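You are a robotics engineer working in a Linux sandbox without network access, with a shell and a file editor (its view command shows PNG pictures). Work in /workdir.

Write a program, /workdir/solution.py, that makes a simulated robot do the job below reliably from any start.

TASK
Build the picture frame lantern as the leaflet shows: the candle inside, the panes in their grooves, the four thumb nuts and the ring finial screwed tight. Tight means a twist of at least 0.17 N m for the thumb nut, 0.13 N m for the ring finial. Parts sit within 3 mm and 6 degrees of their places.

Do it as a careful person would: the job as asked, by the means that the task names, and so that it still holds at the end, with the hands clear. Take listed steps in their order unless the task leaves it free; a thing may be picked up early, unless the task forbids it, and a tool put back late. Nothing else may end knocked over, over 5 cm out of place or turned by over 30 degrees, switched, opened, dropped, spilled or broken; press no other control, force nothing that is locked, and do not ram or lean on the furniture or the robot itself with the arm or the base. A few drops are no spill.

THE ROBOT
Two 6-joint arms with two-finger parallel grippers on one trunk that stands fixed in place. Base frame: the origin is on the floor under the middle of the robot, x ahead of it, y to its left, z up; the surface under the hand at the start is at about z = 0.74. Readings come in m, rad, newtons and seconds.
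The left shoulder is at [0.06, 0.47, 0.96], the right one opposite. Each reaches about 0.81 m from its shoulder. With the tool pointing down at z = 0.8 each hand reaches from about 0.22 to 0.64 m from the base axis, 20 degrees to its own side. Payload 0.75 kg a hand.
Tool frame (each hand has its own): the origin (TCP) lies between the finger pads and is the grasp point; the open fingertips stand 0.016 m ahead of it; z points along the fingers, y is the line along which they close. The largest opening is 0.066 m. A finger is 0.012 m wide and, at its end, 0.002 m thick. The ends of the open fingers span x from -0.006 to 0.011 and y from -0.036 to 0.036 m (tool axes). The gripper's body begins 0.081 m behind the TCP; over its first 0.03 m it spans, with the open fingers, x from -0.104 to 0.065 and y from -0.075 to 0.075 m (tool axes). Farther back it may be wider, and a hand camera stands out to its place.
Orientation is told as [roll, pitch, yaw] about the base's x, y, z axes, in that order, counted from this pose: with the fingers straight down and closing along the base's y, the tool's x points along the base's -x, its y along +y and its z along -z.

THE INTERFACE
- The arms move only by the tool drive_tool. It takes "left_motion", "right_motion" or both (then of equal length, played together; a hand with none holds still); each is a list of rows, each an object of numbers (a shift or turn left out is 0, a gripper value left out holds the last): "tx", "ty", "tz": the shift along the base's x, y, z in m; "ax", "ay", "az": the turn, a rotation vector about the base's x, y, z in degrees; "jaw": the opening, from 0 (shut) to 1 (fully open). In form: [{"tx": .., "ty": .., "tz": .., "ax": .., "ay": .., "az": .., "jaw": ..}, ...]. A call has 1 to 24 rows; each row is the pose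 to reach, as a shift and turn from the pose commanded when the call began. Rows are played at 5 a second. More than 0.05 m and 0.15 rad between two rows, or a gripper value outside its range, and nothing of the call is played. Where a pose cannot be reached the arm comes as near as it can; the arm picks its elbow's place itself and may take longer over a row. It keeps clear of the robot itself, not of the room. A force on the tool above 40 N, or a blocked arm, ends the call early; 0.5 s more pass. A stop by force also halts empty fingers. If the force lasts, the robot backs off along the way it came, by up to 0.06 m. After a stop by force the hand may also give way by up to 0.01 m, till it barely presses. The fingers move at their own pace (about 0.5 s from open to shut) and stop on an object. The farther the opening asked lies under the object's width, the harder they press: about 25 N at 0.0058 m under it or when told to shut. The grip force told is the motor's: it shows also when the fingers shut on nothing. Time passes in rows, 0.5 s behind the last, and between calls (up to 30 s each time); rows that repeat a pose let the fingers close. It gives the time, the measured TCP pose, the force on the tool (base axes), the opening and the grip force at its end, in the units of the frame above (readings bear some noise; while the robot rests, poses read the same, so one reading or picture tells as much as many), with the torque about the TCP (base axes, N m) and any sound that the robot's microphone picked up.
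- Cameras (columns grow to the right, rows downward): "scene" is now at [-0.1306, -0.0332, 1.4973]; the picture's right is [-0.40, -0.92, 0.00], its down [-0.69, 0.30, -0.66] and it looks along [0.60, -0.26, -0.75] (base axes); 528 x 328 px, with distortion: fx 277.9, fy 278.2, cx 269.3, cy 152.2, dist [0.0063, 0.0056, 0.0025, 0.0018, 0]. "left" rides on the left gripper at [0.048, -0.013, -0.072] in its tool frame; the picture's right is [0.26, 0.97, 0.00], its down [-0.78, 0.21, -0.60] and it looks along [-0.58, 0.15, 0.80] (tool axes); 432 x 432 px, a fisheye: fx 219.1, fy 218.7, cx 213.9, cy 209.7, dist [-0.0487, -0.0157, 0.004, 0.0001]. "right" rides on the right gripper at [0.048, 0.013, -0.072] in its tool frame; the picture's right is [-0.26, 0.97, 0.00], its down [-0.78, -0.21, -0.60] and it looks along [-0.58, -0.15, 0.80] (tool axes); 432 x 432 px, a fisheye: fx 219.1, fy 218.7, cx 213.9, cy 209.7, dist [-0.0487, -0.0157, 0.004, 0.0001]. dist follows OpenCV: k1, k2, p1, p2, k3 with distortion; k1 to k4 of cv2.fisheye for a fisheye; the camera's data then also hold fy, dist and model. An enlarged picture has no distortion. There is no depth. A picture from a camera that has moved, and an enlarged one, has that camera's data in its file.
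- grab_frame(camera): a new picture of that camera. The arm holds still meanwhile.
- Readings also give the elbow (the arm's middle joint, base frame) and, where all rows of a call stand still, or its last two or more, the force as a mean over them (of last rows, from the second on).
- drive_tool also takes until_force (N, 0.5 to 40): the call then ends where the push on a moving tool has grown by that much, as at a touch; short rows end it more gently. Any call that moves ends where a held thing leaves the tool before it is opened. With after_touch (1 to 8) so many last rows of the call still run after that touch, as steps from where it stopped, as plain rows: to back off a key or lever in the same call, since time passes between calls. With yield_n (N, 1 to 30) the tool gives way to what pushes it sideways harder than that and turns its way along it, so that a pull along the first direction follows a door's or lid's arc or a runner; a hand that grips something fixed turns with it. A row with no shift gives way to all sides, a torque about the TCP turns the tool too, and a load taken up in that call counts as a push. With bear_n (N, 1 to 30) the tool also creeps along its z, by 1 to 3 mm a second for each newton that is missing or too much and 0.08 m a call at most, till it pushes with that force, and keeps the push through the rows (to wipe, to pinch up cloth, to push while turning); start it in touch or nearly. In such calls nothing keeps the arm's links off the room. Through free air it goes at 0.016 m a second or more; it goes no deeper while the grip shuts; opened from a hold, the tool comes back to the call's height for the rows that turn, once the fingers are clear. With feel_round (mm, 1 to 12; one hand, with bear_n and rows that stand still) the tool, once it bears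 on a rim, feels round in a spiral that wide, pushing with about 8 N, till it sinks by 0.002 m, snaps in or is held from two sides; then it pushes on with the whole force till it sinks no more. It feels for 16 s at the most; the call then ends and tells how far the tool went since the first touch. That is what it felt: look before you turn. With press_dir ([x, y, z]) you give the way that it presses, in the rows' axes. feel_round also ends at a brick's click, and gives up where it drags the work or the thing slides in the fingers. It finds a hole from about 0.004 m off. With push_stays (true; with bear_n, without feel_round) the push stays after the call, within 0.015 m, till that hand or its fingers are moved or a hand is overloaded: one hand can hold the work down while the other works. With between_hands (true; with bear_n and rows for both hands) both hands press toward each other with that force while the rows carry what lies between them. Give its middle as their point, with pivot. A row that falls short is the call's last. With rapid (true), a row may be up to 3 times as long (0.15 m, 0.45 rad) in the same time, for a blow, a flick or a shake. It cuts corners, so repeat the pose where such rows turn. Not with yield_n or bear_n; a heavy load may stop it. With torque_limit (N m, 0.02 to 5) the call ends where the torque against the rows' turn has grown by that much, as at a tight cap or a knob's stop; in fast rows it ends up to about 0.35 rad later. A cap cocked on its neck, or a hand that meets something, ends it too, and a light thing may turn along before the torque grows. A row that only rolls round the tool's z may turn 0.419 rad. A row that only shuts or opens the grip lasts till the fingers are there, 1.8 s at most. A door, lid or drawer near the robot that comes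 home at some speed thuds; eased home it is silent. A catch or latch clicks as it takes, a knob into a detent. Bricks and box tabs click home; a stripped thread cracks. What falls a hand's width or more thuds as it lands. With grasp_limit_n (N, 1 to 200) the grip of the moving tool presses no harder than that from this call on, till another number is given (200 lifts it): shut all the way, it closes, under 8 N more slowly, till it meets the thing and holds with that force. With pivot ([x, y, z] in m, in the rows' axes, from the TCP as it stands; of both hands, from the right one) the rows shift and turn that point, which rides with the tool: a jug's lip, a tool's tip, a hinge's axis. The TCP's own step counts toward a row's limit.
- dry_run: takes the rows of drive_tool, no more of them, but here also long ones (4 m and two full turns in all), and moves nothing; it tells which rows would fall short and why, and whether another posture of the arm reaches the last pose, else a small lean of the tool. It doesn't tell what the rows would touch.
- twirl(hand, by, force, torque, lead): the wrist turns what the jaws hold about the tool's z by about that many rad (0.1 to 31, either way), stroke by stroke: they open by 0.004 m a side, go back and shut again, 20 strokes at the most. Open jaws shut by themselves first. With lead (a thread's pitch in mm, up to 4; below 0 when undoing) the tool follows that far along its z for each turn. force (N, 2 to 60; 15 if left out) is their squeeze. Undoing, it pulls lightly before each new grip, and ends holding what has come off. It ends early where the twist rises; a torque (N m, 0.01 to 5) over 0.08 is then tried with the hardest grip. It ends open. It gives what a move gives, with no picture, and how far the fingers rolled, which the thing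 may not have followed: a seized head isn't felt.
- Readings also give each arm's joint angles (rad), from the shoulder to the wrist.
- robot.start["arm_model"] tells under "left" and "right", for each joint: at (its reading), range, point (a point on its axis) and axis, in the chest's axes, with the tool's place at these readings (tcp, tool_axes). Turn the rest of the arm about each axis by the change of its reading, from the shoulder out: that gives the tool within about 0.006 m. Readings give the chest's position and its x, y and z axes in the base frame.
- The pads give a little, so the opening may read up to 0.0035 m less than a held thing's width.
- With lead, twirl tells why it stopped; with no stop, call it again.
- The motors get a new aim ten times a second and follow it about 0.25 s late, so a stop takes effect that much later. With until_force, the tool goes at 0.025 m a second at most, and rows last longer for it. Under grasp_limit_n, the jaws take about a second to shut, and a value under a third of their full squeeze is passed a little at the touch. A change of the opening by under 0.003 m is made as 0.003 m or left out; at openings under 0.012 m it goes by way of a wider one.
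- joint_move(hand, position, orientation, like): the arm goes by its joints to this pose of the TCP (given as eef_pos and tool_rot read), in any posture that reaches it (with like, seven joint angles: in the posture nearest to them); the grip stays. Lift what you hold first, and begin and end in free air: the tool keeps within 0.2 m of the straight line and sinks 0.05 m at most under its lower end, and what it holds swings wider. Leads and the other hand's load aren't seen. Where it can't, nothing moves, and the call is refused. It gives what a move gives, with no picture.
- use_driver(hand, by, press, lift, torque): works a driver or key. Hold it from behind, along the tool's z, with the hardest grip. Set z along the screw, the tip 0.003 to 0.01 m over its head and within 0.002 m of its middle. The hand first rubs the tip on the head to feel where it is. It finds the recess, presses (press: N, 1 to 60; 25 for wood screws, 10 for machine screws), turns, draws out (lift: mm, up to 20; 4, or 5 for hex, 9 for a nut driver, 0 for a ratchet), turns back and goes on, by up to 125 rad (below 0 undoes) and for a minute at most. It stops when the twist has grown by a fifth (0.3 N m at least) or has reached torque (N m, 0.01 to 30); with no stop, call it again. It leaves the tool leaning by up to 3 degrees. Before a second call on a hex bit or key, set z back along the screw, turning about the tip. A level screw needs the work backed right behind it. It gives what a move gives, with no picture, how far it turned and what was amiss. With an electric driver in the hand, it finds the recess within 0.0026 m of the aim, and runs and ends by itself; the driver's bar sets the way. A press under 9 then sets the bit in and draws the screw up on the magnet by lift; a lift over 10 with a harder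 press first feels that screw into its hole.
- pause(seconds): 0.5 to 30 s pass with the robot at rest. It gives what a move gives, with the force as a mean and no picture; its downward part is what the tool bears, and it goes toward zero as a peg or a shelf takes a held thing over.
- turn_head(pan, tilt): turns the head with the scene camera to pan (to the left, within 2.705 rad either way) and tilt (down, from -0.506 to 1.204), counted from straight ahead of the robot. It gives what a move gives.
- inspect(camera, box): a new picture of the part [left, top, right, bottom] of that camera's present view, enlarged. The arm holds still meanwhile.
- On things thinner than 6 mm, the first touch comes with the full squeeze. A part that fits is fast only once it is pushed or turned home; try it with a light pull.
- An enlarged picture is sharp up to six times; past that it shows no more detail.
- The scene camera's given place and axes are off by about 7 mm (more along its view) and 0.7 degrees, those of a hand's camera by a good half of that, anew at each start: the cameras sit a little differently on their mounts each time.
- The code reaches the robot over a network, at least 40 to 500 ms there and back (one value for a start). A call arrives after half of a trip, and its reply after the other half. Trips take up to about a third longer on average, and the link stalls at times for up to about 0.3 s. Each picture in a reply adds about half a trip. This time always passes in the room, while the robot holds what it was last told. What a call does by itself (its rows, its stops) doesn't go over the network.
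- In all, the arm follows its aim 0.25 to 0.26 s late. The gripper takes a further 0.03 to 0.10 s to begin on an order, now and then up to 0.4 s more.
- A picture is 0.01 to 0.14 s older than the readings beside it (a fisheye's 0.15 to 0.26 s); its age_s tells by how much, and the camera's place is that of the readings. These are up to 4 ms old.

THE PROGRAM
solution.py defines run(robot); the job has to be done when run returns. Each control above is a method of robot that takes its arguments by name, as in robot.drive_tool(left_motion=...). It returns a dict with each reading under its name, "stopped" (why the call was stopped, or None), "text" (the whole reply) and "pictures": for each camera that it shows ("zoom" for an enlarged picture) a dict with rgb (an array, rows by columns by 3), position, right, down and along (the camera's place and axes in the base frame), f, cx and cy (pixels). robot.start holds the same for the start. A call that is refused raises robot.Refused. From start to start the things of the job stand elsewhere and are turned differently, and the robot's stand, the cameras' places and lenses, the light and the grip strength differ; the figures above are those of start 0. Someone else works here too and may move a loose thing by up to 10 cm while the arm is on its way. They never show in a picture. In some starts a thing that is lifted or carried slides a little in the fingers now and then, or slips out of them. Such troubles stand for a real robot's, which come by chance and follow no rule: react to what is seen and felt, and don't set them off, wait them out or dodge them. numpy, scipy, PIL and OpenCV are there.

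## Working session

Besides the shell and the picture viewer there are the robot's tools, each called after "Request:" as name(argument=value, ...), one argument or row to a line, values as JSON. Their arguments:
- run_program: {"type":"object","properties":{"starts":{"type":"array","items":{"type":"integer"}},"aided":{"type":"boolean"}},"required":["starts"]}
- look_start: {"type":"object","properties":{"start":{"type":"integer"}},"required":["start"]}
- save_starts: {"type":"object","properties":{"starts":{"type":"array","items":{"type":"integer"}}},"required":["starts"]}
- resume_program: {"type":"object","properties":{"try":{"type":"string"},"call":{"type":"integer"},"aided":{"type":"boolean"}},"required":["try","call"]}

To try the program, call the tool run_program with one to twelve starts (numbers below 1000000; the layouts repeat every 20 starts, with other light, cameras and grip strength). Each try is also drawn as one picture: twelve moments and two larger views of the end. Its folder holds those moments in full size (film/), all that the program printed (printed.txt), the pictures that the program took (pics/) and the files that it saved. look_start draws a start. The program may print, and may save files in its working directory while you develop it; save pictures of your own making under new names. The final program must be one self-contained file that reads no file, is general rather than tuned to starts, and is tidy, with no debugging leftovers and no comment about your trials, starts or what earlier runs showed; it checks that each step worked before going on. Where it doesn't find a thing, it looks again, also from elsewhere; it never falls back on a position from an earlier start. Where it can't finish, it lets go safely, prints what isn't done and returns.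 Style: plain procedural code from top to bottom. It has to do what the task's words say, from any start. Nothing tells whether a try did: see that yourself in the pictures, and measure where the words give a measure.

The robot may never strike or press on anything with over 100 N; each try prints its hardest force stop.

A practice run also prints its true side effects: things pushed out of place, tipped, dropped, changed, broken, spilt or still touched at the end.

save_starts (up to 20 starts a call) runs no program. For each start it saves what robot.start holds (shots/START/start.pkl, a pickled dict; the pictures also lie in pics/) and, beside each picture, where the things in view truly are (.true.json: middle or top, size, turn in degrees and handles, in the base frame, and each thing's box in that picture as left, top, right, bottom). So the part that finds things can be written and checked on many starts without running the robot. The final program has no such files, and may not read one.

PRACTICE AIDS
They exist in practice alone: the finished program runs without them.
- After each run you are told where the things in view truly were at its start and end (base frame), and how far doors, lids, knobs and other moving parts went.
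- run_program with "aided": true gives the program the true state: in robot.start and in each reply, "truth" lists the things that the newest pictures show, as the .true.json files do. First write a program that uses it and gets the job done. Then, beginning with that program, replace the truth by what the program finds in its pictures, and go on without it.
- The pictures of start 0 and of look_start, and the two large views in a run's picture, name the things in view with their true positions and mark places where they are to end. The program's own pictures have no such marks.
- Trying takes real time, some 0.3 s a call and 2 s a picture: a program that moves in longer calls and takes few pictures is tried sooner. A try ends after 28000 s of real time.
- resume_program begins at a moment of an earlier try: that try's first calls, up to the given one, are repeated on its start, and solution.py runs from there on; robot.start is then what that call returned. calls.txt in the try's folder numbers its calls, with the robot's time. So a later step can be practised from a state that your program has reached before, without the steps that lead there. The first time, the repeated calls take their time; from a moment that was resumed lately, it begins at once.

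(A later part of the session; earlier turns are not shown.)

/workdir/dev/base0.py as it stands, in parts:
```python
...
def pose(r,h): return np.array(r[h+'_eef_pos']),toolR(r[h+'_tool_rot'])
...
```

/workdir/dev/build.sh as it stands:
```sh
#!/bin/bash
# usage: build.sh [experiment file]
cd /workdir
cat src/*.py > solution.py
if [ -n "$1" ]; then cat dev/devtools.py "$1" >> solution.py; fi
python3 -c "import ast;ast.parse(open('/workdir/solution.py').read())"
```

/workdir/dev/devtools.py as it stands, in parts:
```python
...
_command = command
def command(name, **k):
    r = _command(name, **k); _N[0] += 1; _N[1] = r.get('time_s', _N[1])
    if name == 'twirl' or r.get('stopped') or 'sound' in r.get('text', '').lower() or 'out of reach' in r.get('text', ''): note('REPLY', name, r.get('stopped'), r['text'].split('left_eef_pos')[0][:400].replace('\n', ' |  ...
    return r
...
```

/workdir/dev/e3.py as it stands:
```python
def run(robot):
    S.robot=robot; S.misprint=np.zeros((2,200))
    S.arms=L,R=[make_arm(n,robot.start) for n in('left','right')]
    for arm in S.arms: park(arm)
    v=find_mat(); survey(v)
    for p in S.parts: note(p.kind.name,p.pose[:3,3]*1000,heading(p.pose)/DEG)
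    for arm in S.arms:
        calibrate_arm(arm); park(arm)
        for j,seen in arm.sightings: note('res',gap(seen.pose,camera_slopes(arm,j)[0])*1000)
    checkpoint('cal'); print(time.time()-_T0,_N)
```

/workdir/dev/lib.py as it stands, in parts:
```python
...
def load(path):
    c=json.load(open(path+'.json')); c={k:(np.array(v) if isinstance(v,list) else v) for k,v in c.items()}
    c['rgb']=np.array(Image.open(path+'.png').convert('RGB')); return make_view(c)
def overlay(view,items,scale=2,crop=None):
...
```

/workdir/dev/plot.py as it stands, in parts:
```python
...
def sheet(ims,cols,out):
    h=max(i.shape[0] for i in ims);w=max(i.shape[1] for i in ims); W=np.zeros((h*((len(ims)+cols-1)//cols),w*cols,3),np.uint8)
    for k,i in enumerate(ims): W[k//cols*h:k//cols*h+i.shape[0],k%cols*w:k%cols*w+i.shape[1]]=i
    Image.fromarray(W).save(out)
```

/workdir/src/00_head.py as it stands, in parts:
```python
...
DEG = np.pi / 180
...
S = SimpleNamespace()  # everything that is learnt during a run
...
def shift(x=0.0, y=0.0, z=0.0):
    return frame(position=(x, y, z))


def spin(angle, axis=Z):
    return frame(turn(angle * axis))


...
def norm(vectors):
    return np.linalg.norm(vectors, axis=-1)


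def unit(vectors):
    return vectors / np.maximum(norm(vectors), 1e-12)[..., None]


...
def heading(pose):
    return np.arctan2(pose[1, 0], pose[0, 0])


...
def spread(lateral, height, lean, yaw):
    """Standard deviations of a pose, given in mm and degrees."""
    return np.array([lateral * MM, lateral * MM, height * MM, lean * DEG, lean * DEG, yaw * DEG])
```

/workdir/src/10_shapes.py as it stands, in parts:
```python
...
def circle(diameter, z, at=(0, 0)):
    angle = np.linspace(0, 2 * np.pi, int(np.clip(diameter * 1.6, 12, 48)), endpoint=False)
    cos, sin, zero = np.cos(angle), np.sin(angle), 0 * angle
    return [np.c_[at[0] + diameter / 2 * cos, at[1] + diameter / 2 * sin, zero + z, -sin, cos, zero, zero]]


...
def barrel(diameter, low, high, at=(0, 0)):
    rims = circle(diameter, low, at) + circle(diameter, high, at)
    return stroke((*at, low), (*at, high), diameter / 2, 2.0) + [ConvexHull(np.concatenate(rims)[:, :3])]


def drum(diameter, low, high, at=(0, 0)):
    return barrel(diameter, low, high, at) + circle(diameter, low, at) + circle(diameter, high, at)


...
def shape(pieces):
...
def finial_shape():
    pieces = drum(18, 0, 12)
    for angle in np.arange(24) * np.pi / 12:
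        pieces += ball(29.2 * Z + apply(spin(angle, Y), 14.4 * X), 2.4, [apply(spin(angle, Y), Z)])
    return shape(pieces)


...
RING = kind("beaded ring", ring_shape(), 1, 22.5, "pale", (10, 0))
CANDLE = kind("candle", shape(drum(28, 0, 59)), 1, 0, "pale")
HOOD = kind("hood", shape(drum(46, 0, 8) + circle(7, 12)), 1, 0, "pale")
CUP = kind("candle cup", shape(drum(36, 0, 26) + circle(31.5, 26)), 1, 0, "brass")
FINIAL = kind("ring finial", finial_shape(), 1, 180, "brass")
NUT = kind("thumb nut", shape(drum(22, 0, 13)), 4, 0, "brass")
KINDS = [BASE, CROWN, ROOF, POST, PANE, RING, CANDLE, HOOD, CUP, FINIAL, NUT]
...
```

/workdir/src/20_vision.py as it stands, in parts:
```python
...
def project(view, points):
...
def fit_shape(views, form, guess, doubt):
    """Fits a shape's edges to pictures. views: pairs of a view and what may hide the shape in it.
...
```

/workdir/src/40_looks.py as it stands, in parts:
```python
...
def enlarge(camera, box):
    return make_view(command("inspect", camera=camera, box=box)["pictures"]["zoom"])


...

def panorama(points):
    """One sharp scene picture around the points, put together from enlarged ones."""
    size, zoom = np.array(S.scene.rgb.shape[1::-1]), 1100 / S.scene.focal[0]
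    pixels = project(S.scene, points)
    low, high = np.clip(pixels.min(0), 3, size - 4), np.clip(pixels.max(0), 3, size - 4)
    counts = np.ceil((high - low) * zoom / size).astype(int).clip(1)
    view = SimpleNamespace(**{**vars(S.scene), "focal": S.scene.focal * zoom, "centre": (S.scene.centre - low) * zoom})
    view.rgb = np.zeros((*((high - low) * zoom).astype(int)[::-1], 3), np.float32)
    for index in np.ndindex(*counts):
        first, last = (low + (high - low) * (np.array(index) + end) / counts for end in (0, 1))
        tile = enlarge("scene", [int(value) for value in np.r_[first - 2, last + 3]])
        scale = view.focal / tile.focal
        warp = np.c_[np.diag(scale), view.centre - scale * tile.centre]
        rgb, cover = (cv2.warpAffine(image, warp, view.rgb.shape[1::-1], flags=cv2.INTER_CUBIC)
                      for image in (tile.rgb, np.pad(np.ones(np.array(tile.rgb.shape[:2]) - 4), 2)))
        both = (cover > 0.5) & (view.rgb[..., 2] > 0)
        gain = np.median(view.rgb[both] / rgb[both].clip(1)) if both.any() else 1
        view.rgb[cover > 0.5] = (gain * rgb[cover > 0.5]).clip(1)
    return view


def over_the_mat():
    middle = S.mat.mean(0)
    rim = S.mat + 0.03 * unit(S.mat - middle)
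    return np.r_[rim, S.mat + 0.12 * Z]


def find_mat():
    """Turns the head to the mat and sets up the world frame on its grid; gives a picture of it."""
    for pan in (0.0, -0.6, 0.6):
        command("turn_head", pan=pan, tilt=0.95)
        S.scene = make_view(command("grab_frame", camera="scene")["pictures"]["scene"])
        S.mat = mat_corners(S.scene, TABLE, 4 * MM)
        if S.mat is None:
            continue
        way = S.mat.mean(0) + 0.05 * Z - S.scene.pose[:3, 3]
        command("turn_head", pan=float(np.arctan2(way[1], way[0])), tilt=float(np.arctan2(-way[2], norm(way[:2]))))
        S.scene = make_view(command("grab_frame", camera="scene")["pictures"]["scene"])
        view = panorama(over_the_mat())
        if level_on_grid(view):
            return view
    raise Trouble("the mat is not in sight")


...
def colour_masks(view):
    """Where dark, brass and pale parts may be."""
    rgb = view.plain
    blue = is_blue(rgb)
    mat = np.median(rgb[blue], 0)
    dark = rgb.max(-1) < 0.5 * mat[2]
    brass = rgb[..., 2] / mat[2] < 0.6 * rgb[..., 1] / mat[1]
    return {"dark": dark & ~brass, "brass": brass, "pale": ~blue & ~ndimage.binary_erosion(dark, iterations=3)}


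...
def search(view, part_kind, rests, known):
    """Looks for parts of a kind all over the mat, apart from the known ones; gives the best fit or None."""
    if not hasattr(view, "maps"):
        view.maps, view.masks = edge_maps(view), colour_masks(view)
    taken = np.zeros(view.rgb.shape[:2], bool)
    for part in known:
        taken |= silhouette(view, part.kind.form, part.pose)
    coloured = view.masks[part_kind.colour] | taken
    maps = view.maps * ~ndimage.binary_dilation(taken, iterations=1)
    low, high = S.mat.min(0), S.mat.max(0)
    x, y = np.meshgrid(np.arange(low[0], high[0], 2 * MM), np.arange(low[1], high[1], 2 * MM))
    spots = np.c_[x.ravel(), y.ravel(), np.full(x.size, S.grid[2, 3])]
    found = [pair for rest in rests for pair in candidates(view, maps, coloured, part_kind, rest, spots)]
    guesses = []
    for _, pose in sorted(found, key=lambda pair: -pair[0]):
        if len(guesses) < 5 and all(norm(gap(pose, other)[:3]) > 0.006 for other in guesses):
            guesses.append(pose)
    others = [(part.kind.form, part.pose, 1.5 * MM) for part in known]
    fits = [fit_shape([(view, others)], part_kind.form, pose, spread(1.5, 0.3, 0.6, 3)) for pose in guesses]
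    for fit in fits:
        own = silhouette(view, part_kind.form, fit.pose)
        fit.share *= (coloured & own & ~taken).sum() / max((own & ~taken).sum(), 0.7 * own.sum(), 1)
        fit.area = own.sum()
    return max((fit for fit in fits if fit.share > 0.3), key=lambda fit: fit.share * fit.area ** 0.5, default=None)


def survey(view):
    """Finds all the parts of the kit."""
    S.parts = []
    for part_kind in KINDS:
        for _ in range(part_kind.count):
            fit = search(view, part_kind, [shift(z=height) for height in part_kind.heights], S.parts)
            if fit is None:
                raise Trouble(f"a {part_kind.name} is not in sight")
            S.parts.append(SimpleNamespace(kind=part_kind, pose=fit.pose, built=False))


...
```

View /tmp/a.png

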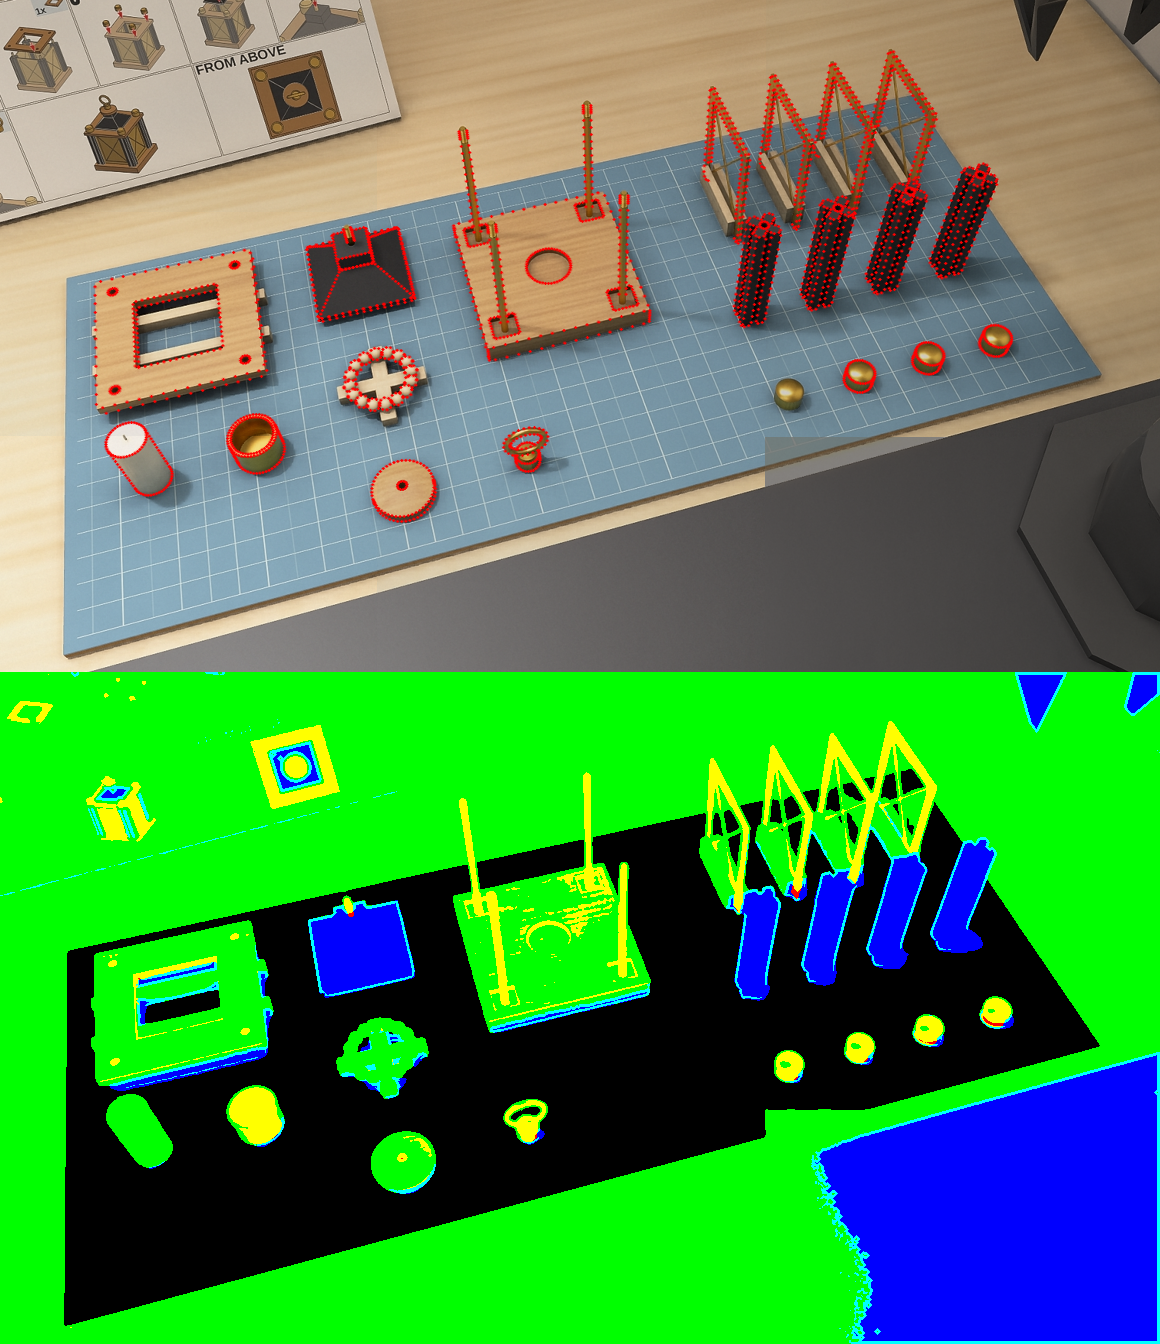

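```bash
cd /workdir; cat > /tmp/t.py <<'E'
import sys; sys.path.insert(0,'/workdir/dev')
from lib import *
G,S.misprint=pickle.load(open('/tmp/g6.pkl','rb')); ims=[]
for k,kd,p in((14,NUT,(0.283,-0.297)),(15,NUT,(0.283,-0.297)),(11,FINIAL,(0.288,-0.087)),(12,FINIAL,(0.288,-0.087)),(13,HOOD,(0.288,0.008)),(22,CANDLE,(0.353,0.188)),(21,CUP,(0.353,0.108)),(20,RING,(0.383,0.008))):
    V=[v for v in G[k] if v.fisheye is None and v.tag!='wide']; v=max(V,key=lambda v:v.focal[0])
    f=fit_shape([(v,[])],kd.form,shift(*p,0.756 if kd is RING else 0.746)@spin(np.pi/2),spread(1,0.01,0.01,2)); print(kd.name,f.share,f.pose[:3,3]*1000,v.pose[:3,3]*1000)
    ims.append(overlay(v,[(kd.form,f.pose,[])],crop=400))
sheet(ims,4,'/tmp/a.png')
E
rm -f /tmp/a.png; python3 /tmp/t.py
```

```text
thumb nut 0.6155476751098173 [ 283.25 -296.76  746.  ] [ 243.71 -243.28  862.89]
thumb nut 0.6876352394674429 [ 283.25 -296.74  746.  ] [ 226.25 -283.27  864.71]
ring finial 0.7233168496660165 [288.14 -86.83 746.  ] [186.67 -75.56 879.29]
ring finial 0.5969457466775975 [288.1  -86.84 746.  ] [ 266.91 -158.19  894.25]
hood 0.6527337958466075 [288.18   8.18 746.  ] [272.79 -61.28 872.62]
candle 0.6794548860224097 [353.42 188.27 746.  ] [279.39 174.03 908.8 ]
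candle cup 0.6684815464269132 [353.25 108.18 746.  ] [306.01  95.52 894.1 ]
beaded ring 0.6566178174465855 [383.31   8.23 756.  ] [314.78   3.49 875.96]
```

View /tmp/a.png

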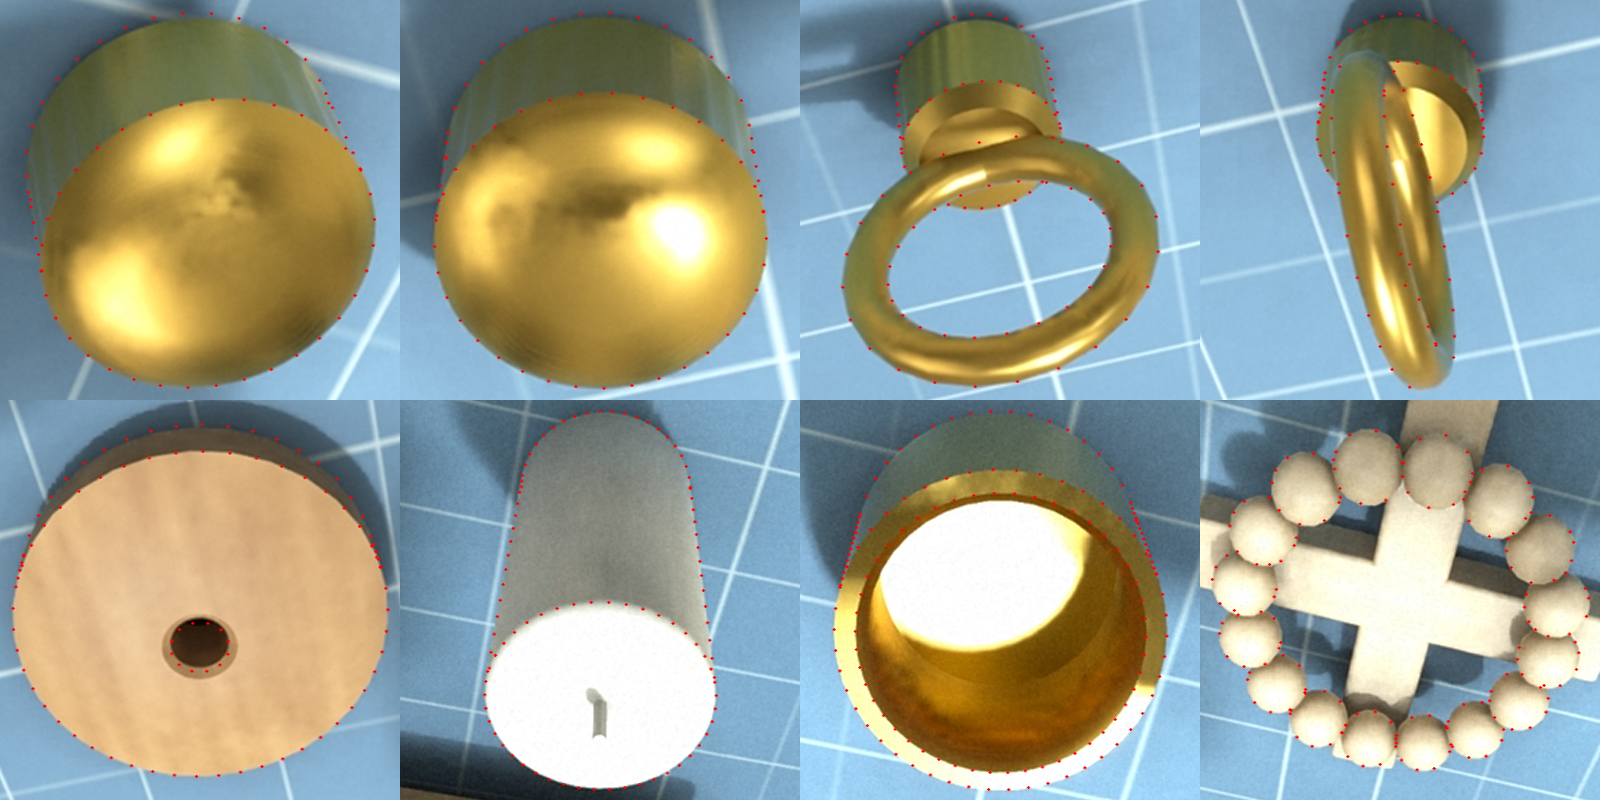

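```bash
cd /workdir; python3 - <<'E'
s=open('src/10_shapes.py').read()
s=s.replace("shape(drum(22, 0, 13))","shape(barrel(22, 0, 13) + circle(22, 0.7) + circle(22, 13))")
s=s.replace("pieces = drum(18, 0, 12)","pieces = barrel(18, 0, 12) + circle(18, 0.7) + circle(18, 12)")
s=s.replace("circle(7, 12))","circle(9.4, 12))")
open('src/10_shapes.py','w').write(s)
s=open('src/40_looks.py').read()
old=s[s.index('def panorama'):s.index('def find_mat')]
s=s.replace(old,'''def panorama():
    """One sharp scene picture of the mat and what stands on it, put together from enlarged ones."""
    size, zoom = np.array(S.scene.rgb.shape[1::-1]), 1100 / S.scene.focal[0]
    rim = S.mat + 0.02 * unit(S.mat - S.mat.mean(0))
    spots = np.linspace(np.linspace(rim[0], rim[1], 30), np.linspace(rim[3], rim[2], 30), 30).reshape(-1, 3)
    pixels = np.clip(project(S.scene, np.r_[spots, spots + 0.15 * Z]), 4, size - 5)
    low, high, middle = pixels.min(0), pixels.max(0), pixels.mean(0)
    view = SimpleNamespace(**{**vars(S.scene), "focal": S.scene.focal * zoom, "centre": (S.scene.centre - low) * zoom})
    view.rgb = np.zeros((*((high - low) * zoom).astype(int)[::-1], 3), np.float32)
    half = size / zoom / 2
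    cells = ((pixels - low) / (high - low + 1e-6) * np.ceil((high - low) / half / 2)).astype(int) @ [1, 100]
    groups = [pixels[cells == cell] for cell in np.unique(cells)]
    for group in sorted(groups, key=lambda group: norm(group.mean(0) - middle)):
        at = np.clip(middle, group.max(0) - half, group.min(0) + half)
        tile = enlarge("scene", [int(value) for value in np.r_[at - half - 3, at + half + 4]])
        scale = view.focal / tile.focal
        warp = np.c_[np.diag(scale), view.centre - scale * tile.centre]
        rgb, cover = (cv2.warpAffine(image, warp, view.rgb.shape[1::-1], flags=cv2.INTER_CUBIC)
                      for image in (tile.rgb, np.pad(np.ones(np.array(tile.rgb.shape[:2]) - 4), 2)))
        both, fresh = (cover > 0.5) & (view.rgb[..., 2] > 0), (cover > 0.5) & (view.rgb[..., 2] == 0)
        gain = np.median(view.rgb[both] / rgb[both].clip(1), 0) if both.any() else 1
        view.rgb[fresh] = (gain * rgb[fresh]).clip(1)
    return view


''')
s=s.replace("panorama(over_the_mat())","panorama()")
s=s.replace("fit.share *= (coloured & own & ~taken).sum() / max((own & ~taken).sum(), 0.7 * own.sum(), 1)","fit.share *= np.sqrt((coloured & own & ~taken).sum() / max((own & ~taken).sum(), 0.7 * own.sum(), 1))")
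s=s.replace("mat = np.median(rgb[blue], 0)","mat = np.median(rgb[blue], 0)")
s=s.replace('''            S.parts.append(SimpleNamespace(kind''','''            note("found", part_kind.name, fit.share, fit.pose[:3, 3] * 1000, heading(fit.pose) / DEG)
            S.parts.append(SimpleNamespace(kind''')
open('src/40_looks.py','w').write(s)
s=open('dev/devtools.py').read()
s=s.replace("    r = _command(name, **k); _N[0] += 1;","    r = _command(name, **k); _N[0] += 1; _keep(name, k, r);")
s+='''def _keep(name, k, r):
    d = {a: b for a, b in r.items() if a not in ('pictures', 'truth', 'arm_model')}
    d['pictures'] = {c: {**p, 'rgb': cv2.imencode('.png', np.asarray(p['rgb'], np.uint8), [cv2.IMWRITE_PNG_COMPRESSION, 1])[1]} for c, p in (r.get('pictures') or {}).items()}
    if not os.environ.get('REPLAY'): pickle.dump((name, k, d), open('replies.pkl', 'ab'))
'''
open('dev/devtools.py','w').write(s)
open('dev/lib.py','a').write('''
def note(*a): print(*[round(float(x), 2) if isinstance(x, (float, np.floating)) else x for x in a])
def replies(run):
    f=open(f'/workdir/runs/{run}/replies.pkl','rb'); out=[]
    while True:
        try: out.append(pickle.load(f))
        except EOFError: return out
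def picture(r):
    p=dict(list(r[2]['pictures'].values())[0]); p['rgb']=cv2.imdecode(p['rgb'],1); return p
class _U(pickle.Unpickler):
    def persistent_load(self, n): return [k for k in KINDS if k.name == n][0]
def restore(path):
    d, n = _U(open(path, 'rb')).load(); vars(S).update(d); return n
''')
E
sed -i "/for p in S.parts: note(p.kind/d" dev/e3.py; dev/build.sh dev/e3.py; cd /tmp; python3 /workdir/dev/mock.py 2>&1 | tail -8
```

```text
  File "/workdir/dev/mock.py", line 29, in <module>
    if __name__=='__main__': G['run'](Mock())
                             ~~~~~~~~^^^^^^^^
  File "solution.py", line 1021, in run
    v=find_mat(); survey(v)
  File "solution.py", line 743, in find_mat
    raise Trouble("the mat is not in sight")
Trouble: the mat is not in sight
```

Request:
run_program(
  starts=[1],
)

```text
start 1: the program ran to its end; ended at 164 s after 60 calls; force stops 0; side effects: none; picture: runs/014_start1/film.png
truly, at the start (base frame, m): candle cup middle [0.353, 0.108, 0.759], turned -90.0 degrees; beaded ring middle [0.383, 0.008, 0.761], turned -90.0 degrees; unlit candle middle [0.353, 0.188, 0.776], turned -90.0 degrees; grooved post middle [0.368, -0.297, 0.804], turned -90.0 degrees; framed pane middle [0.488, -0.316, 0.8], turned 0.0 degrees; grooved post middle [0.368, -0.357, 0.804], turned -90.0 degrees; framed pane middle [0.488, -0.371, 0.8], turned 0.0 degrees; grooved post middle [0.368, -0.417, 0.804], turned -90.0 degrees; framed pane middle [0.488, -0.426, 0.8], turned 0.0 degrees; grooved post middle [0.368, -0.477, 0.804], turned -90.0 degrees; framed pane middle [0.488, -0.481, 0.8], turned 0.0 degrees; lantern crown plate middle [0.478, 0.158, 0.762], turned -90.0 degrees; lantern roof middle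 [0.498, 0.008, 0.781], turned -90.0 degrees; round hood middle [0.288, 0.008, 0.752], turned -90.0 degrees; thumb nut middle [0.283, -0.297, 0.754], turned -90.0 degrees; thumb nut middle [0.283, -0.357, 0.754], turned -90.0 degrees
truly, at the end (base frame, m): candle cup middle [0.353, 0.108, 0.759], turned -90.0 degrees; beaded ring middle [0.383, 0.008, 0.761], turned -90.0 degrees; unlit candle middle [0.353, 0.188, 0.776], turned -90.0 degrees; grooved post middle [0.368, -0.297, 0.804], turned -90.0 degrees; framed pane middle [0.488, -0.316, 0.8], turned 0.0 degrees; grooved post middle [0.368, -0.357, 0.804], turned -90.0 degrees; framed pane middle [0.488, -0.371, 0.8], turned 0.0 degrees; grooved post middle [0.368, -0.417, 0.804], turned -90.0 degrees; framed pane middle [0.488, -0.426, 0.8], turned 0.0 degrees; grooved post middle [0.368, -0.477, 0.804], turned -90.0 degrees; framed pane middle [0.488, -0.481, 0.8], turned 0.0 degrees; lantern crown plate middle [0.478, 0.158, 0.762], turned -90.0 degrees; lantern roof middle [0.498, 0.008, 0.781], turned -90.0 degrees; round hood middle [0.288, 0.008, 0.752], turned -90.0 degrees; thumb nut middle [0.283, -0.297, 0.754], turned -90.0 degrees; thumb nut middle [0.283, -0.357, 0.754], turned -90.0 degrees
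148.01180219650269 [60, 164.3, 0]
```

```bash
cd /workdir; cat $(ls -d runs/* | tail -1)/log.txt
```

```text
[16 12s] found base 0.82 [ 438.04 -140.01  746.96] 0.33
[16 12s] found crown plate 0.85 [461.38 164.96 758.99] 0.32
[16 12s] found roof 0.75 [482.36  15.19 746.96] 0.39
[16 12s] found post 0.84 [ 355.12 -410.76  746.97] 89.45
[16 12s] found post 0.85 [ 354.42 -290.79  746.96] -0.08
[16 12s] found post 0.82 [ 354.87 -350.79  746.96] -0.14
[16 12s] found post 0.79 [ 355.52 -470.91  746.98] 89.39
[16 12s] found pane 0.65 [ 474.16 -473.42  746.98] 0.09
[16 12s] found pane 0.63 [ 473.3  -418.03  747.04] 0.06
[16 12s] found pane 0.61 [ 473.77 -363.86  746.97] 0.19
[16 12s] found pane 0.54 [ 472.03 -308.18  747.07] 0.21
[16 12s] found beaded ring 0.45 [367.62  14.52 756.95] 22.74
[16 12s] found candle 0.7 [336.79 194.74 746.97] -0.02
[16 12s] found hood 0.71 [272.64  13.89 746.99] -0.0
[16 12s] found candle cup 0.69 [336.98 114.26 746.98] 0.04
[16 12s] found ring finial 0.63 [272.99 -81.14 747.  ] 90.4
[16 12s] found thumb nut 0.6 [ 270.07 -411.17  746.98] 0.01
[16 12s] found thumb nut 0.6 [ 270.46 -471.16  746.99] 0.01
[16 12s] found thumb nut 0.56 [ 269.21 -291.16  747.  ] 0.0
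[16 12s] found thumb nut 0.55 [ 269.76 -351.12  746.97] 0.01
[18 50s] cell [0. 0. 0.] 3.61 0.18
[18 50s] cal [ -8.55   8.88   0.33 -12.69  41.24  39.94] 4485
[21 58s] cell [0. 0. 0.] 5.22 0.43
[21 58s] cal [-6.56  2.26 -1.14 -7.28  4.4  -2.63] 4605
[24 66s] cell [0. 0. 0.] 3.85 0.49
[24 66s] cal [ 3.24 -0.23 -0.32  7.35 -4.16  5.33] 5557
[27 76s] cell [0. 0. 0.] 7.51 3.54
[27 76s] cal [-0.6   0.5  -0.67 -3.64 -2.64  1.46] 2878
[30 84s] cell [0. 0. 0.] 3.49 0.53
[30 84s] cal [ 0.25  0.2   0.16 -1.12  1.43  0.34] 4357
[32 89s] cell [0. 0. 0.] 4.77 0.46
[32 89s] cal [ 0.79  0.19 -0.25 -0.4   1.86  0.07] 5359
[34 94s] cell [0. 0. 0.] 3.46 0.3
[34 94s] cal [-0.58 -0.32  0.07  1.27 -0.78  0.59] 5228
[34 94s] calibration left [-18.75   6.94  -1.19  40.7   21.96  15.71  -4.47  -0.42   2.8   -4.26  -2.29  -0.33  -7.25  -0.36   2.38  -6.52  -6.75   2.03]
[36 101s] res [ 0.34  0.21 -0.21 -0.24  1.92 -0.79]
[36 101s] res [-0.13 -0.14  0.2   0.59 -0.75  0.16]
[36 101s] res [-0.05 -0.08 -0.15  0.7  -0.79 -0.29]
[36 101s] res [-0.21  0.17 -0.23 -1.57 -1.11  0.63]
[36 101s] res [ 0.1   0.12  0.05 -0.71  0.65  0.22]
[36 101s] res [ 0.38  0.25 -0.25 -0.54  0.65  0.4 ]
[36 101s] res [-0.38 -0.23  0.04  0.94 -0.57  0.13]
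[38 105s] cell [-0.02 -0.    0.  ] 5.69 0.76
[38 105s] cal [-12.98   3.22   0.81   2.08  32.88 -17.92] 6360
[40 110s] cell [0. 0. 0.] 4.78 0.76
[40 110s] cal [ 0.44 -1.35  0.7  -1.08 -3.79 -7.46] 5976
[43 118s] cell [0. 0. 0.] 8.94 1.9
[43 118s] cal [ 0.84  1.66  0.61 -4.54  7.02  0.83] 4754
[46 126s] cell [0. 0. 0.] 4.8 0.75
[46 126s] cal [-0.93 -0.5  -0.37  0.33 -1.77  0.3 ] 5564
[48 132s] cell [0. 0. 0.] 6.75 1.58
[48 132s] cal [-0.91 -0.18 -0.01  0.74 -0.8   0.99] 4168
[51 139s] cell [0. 0. 0.] 6.59 0.91
[51 139s] cal [-0.21 -0.25 -0.02  1.   -0.81 -0.46] 6420
[54 147s] cell [0. 0. 0.] 7.53 1.9
[54 147s] cal [-0.49  0.64  0.25 -0.36 -1.61 -0.3 ] 5473
[56 151s] cell [0. 0. 0.] 6.34 0.88
[56 151s] cal [-0.31  0.21 -0.03  0.06 -0.94 -1.47] 6095
[58 157s] cell [0. 0. 0.] 6.99 1.28
[58 157s] cal [-0.6   0.2  -0.51 -0.74 -1.97  0.23] 6570
[58 157s] calibration right [ 2.26  3.34  4.62 19.04 18.77 16.9   1.27 -0.89  1.28 -3.6   4.52  0.91 -2.06  3.98  1.44  1.55 -5.87 -0.1 ]
[60 164s] res [ 0.73  0.2   0.17 -0.33  1.71  0.56]
[60 164s] res [ 0.53 -0.04  0.06 -0.56  1.2  -1.03]
[60 164s] res [ 0.19  0.22 -0.1  -0.71  0.97  0.64]
[60 164s] res [-0.   -0.27  0.02  0.02 -0.27 -0.53]
[60 164s] res [-0.21  0.07  0.19  0.28 -0.44  0.83]
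[60 164s] res [-0.17 -0.3  -0.23  0.92 -0.57  0.07]
[60 164s] res [-0.19  0.29  0.15 -0.1  -0.93 -0.12]
[60 164s] res [-0.1   0.05 -0.05  0.28 -0.54 -0.94]
[60 164s] res [-0.42  0.17 -0.36 -0.6  -1.39  0.15]
```

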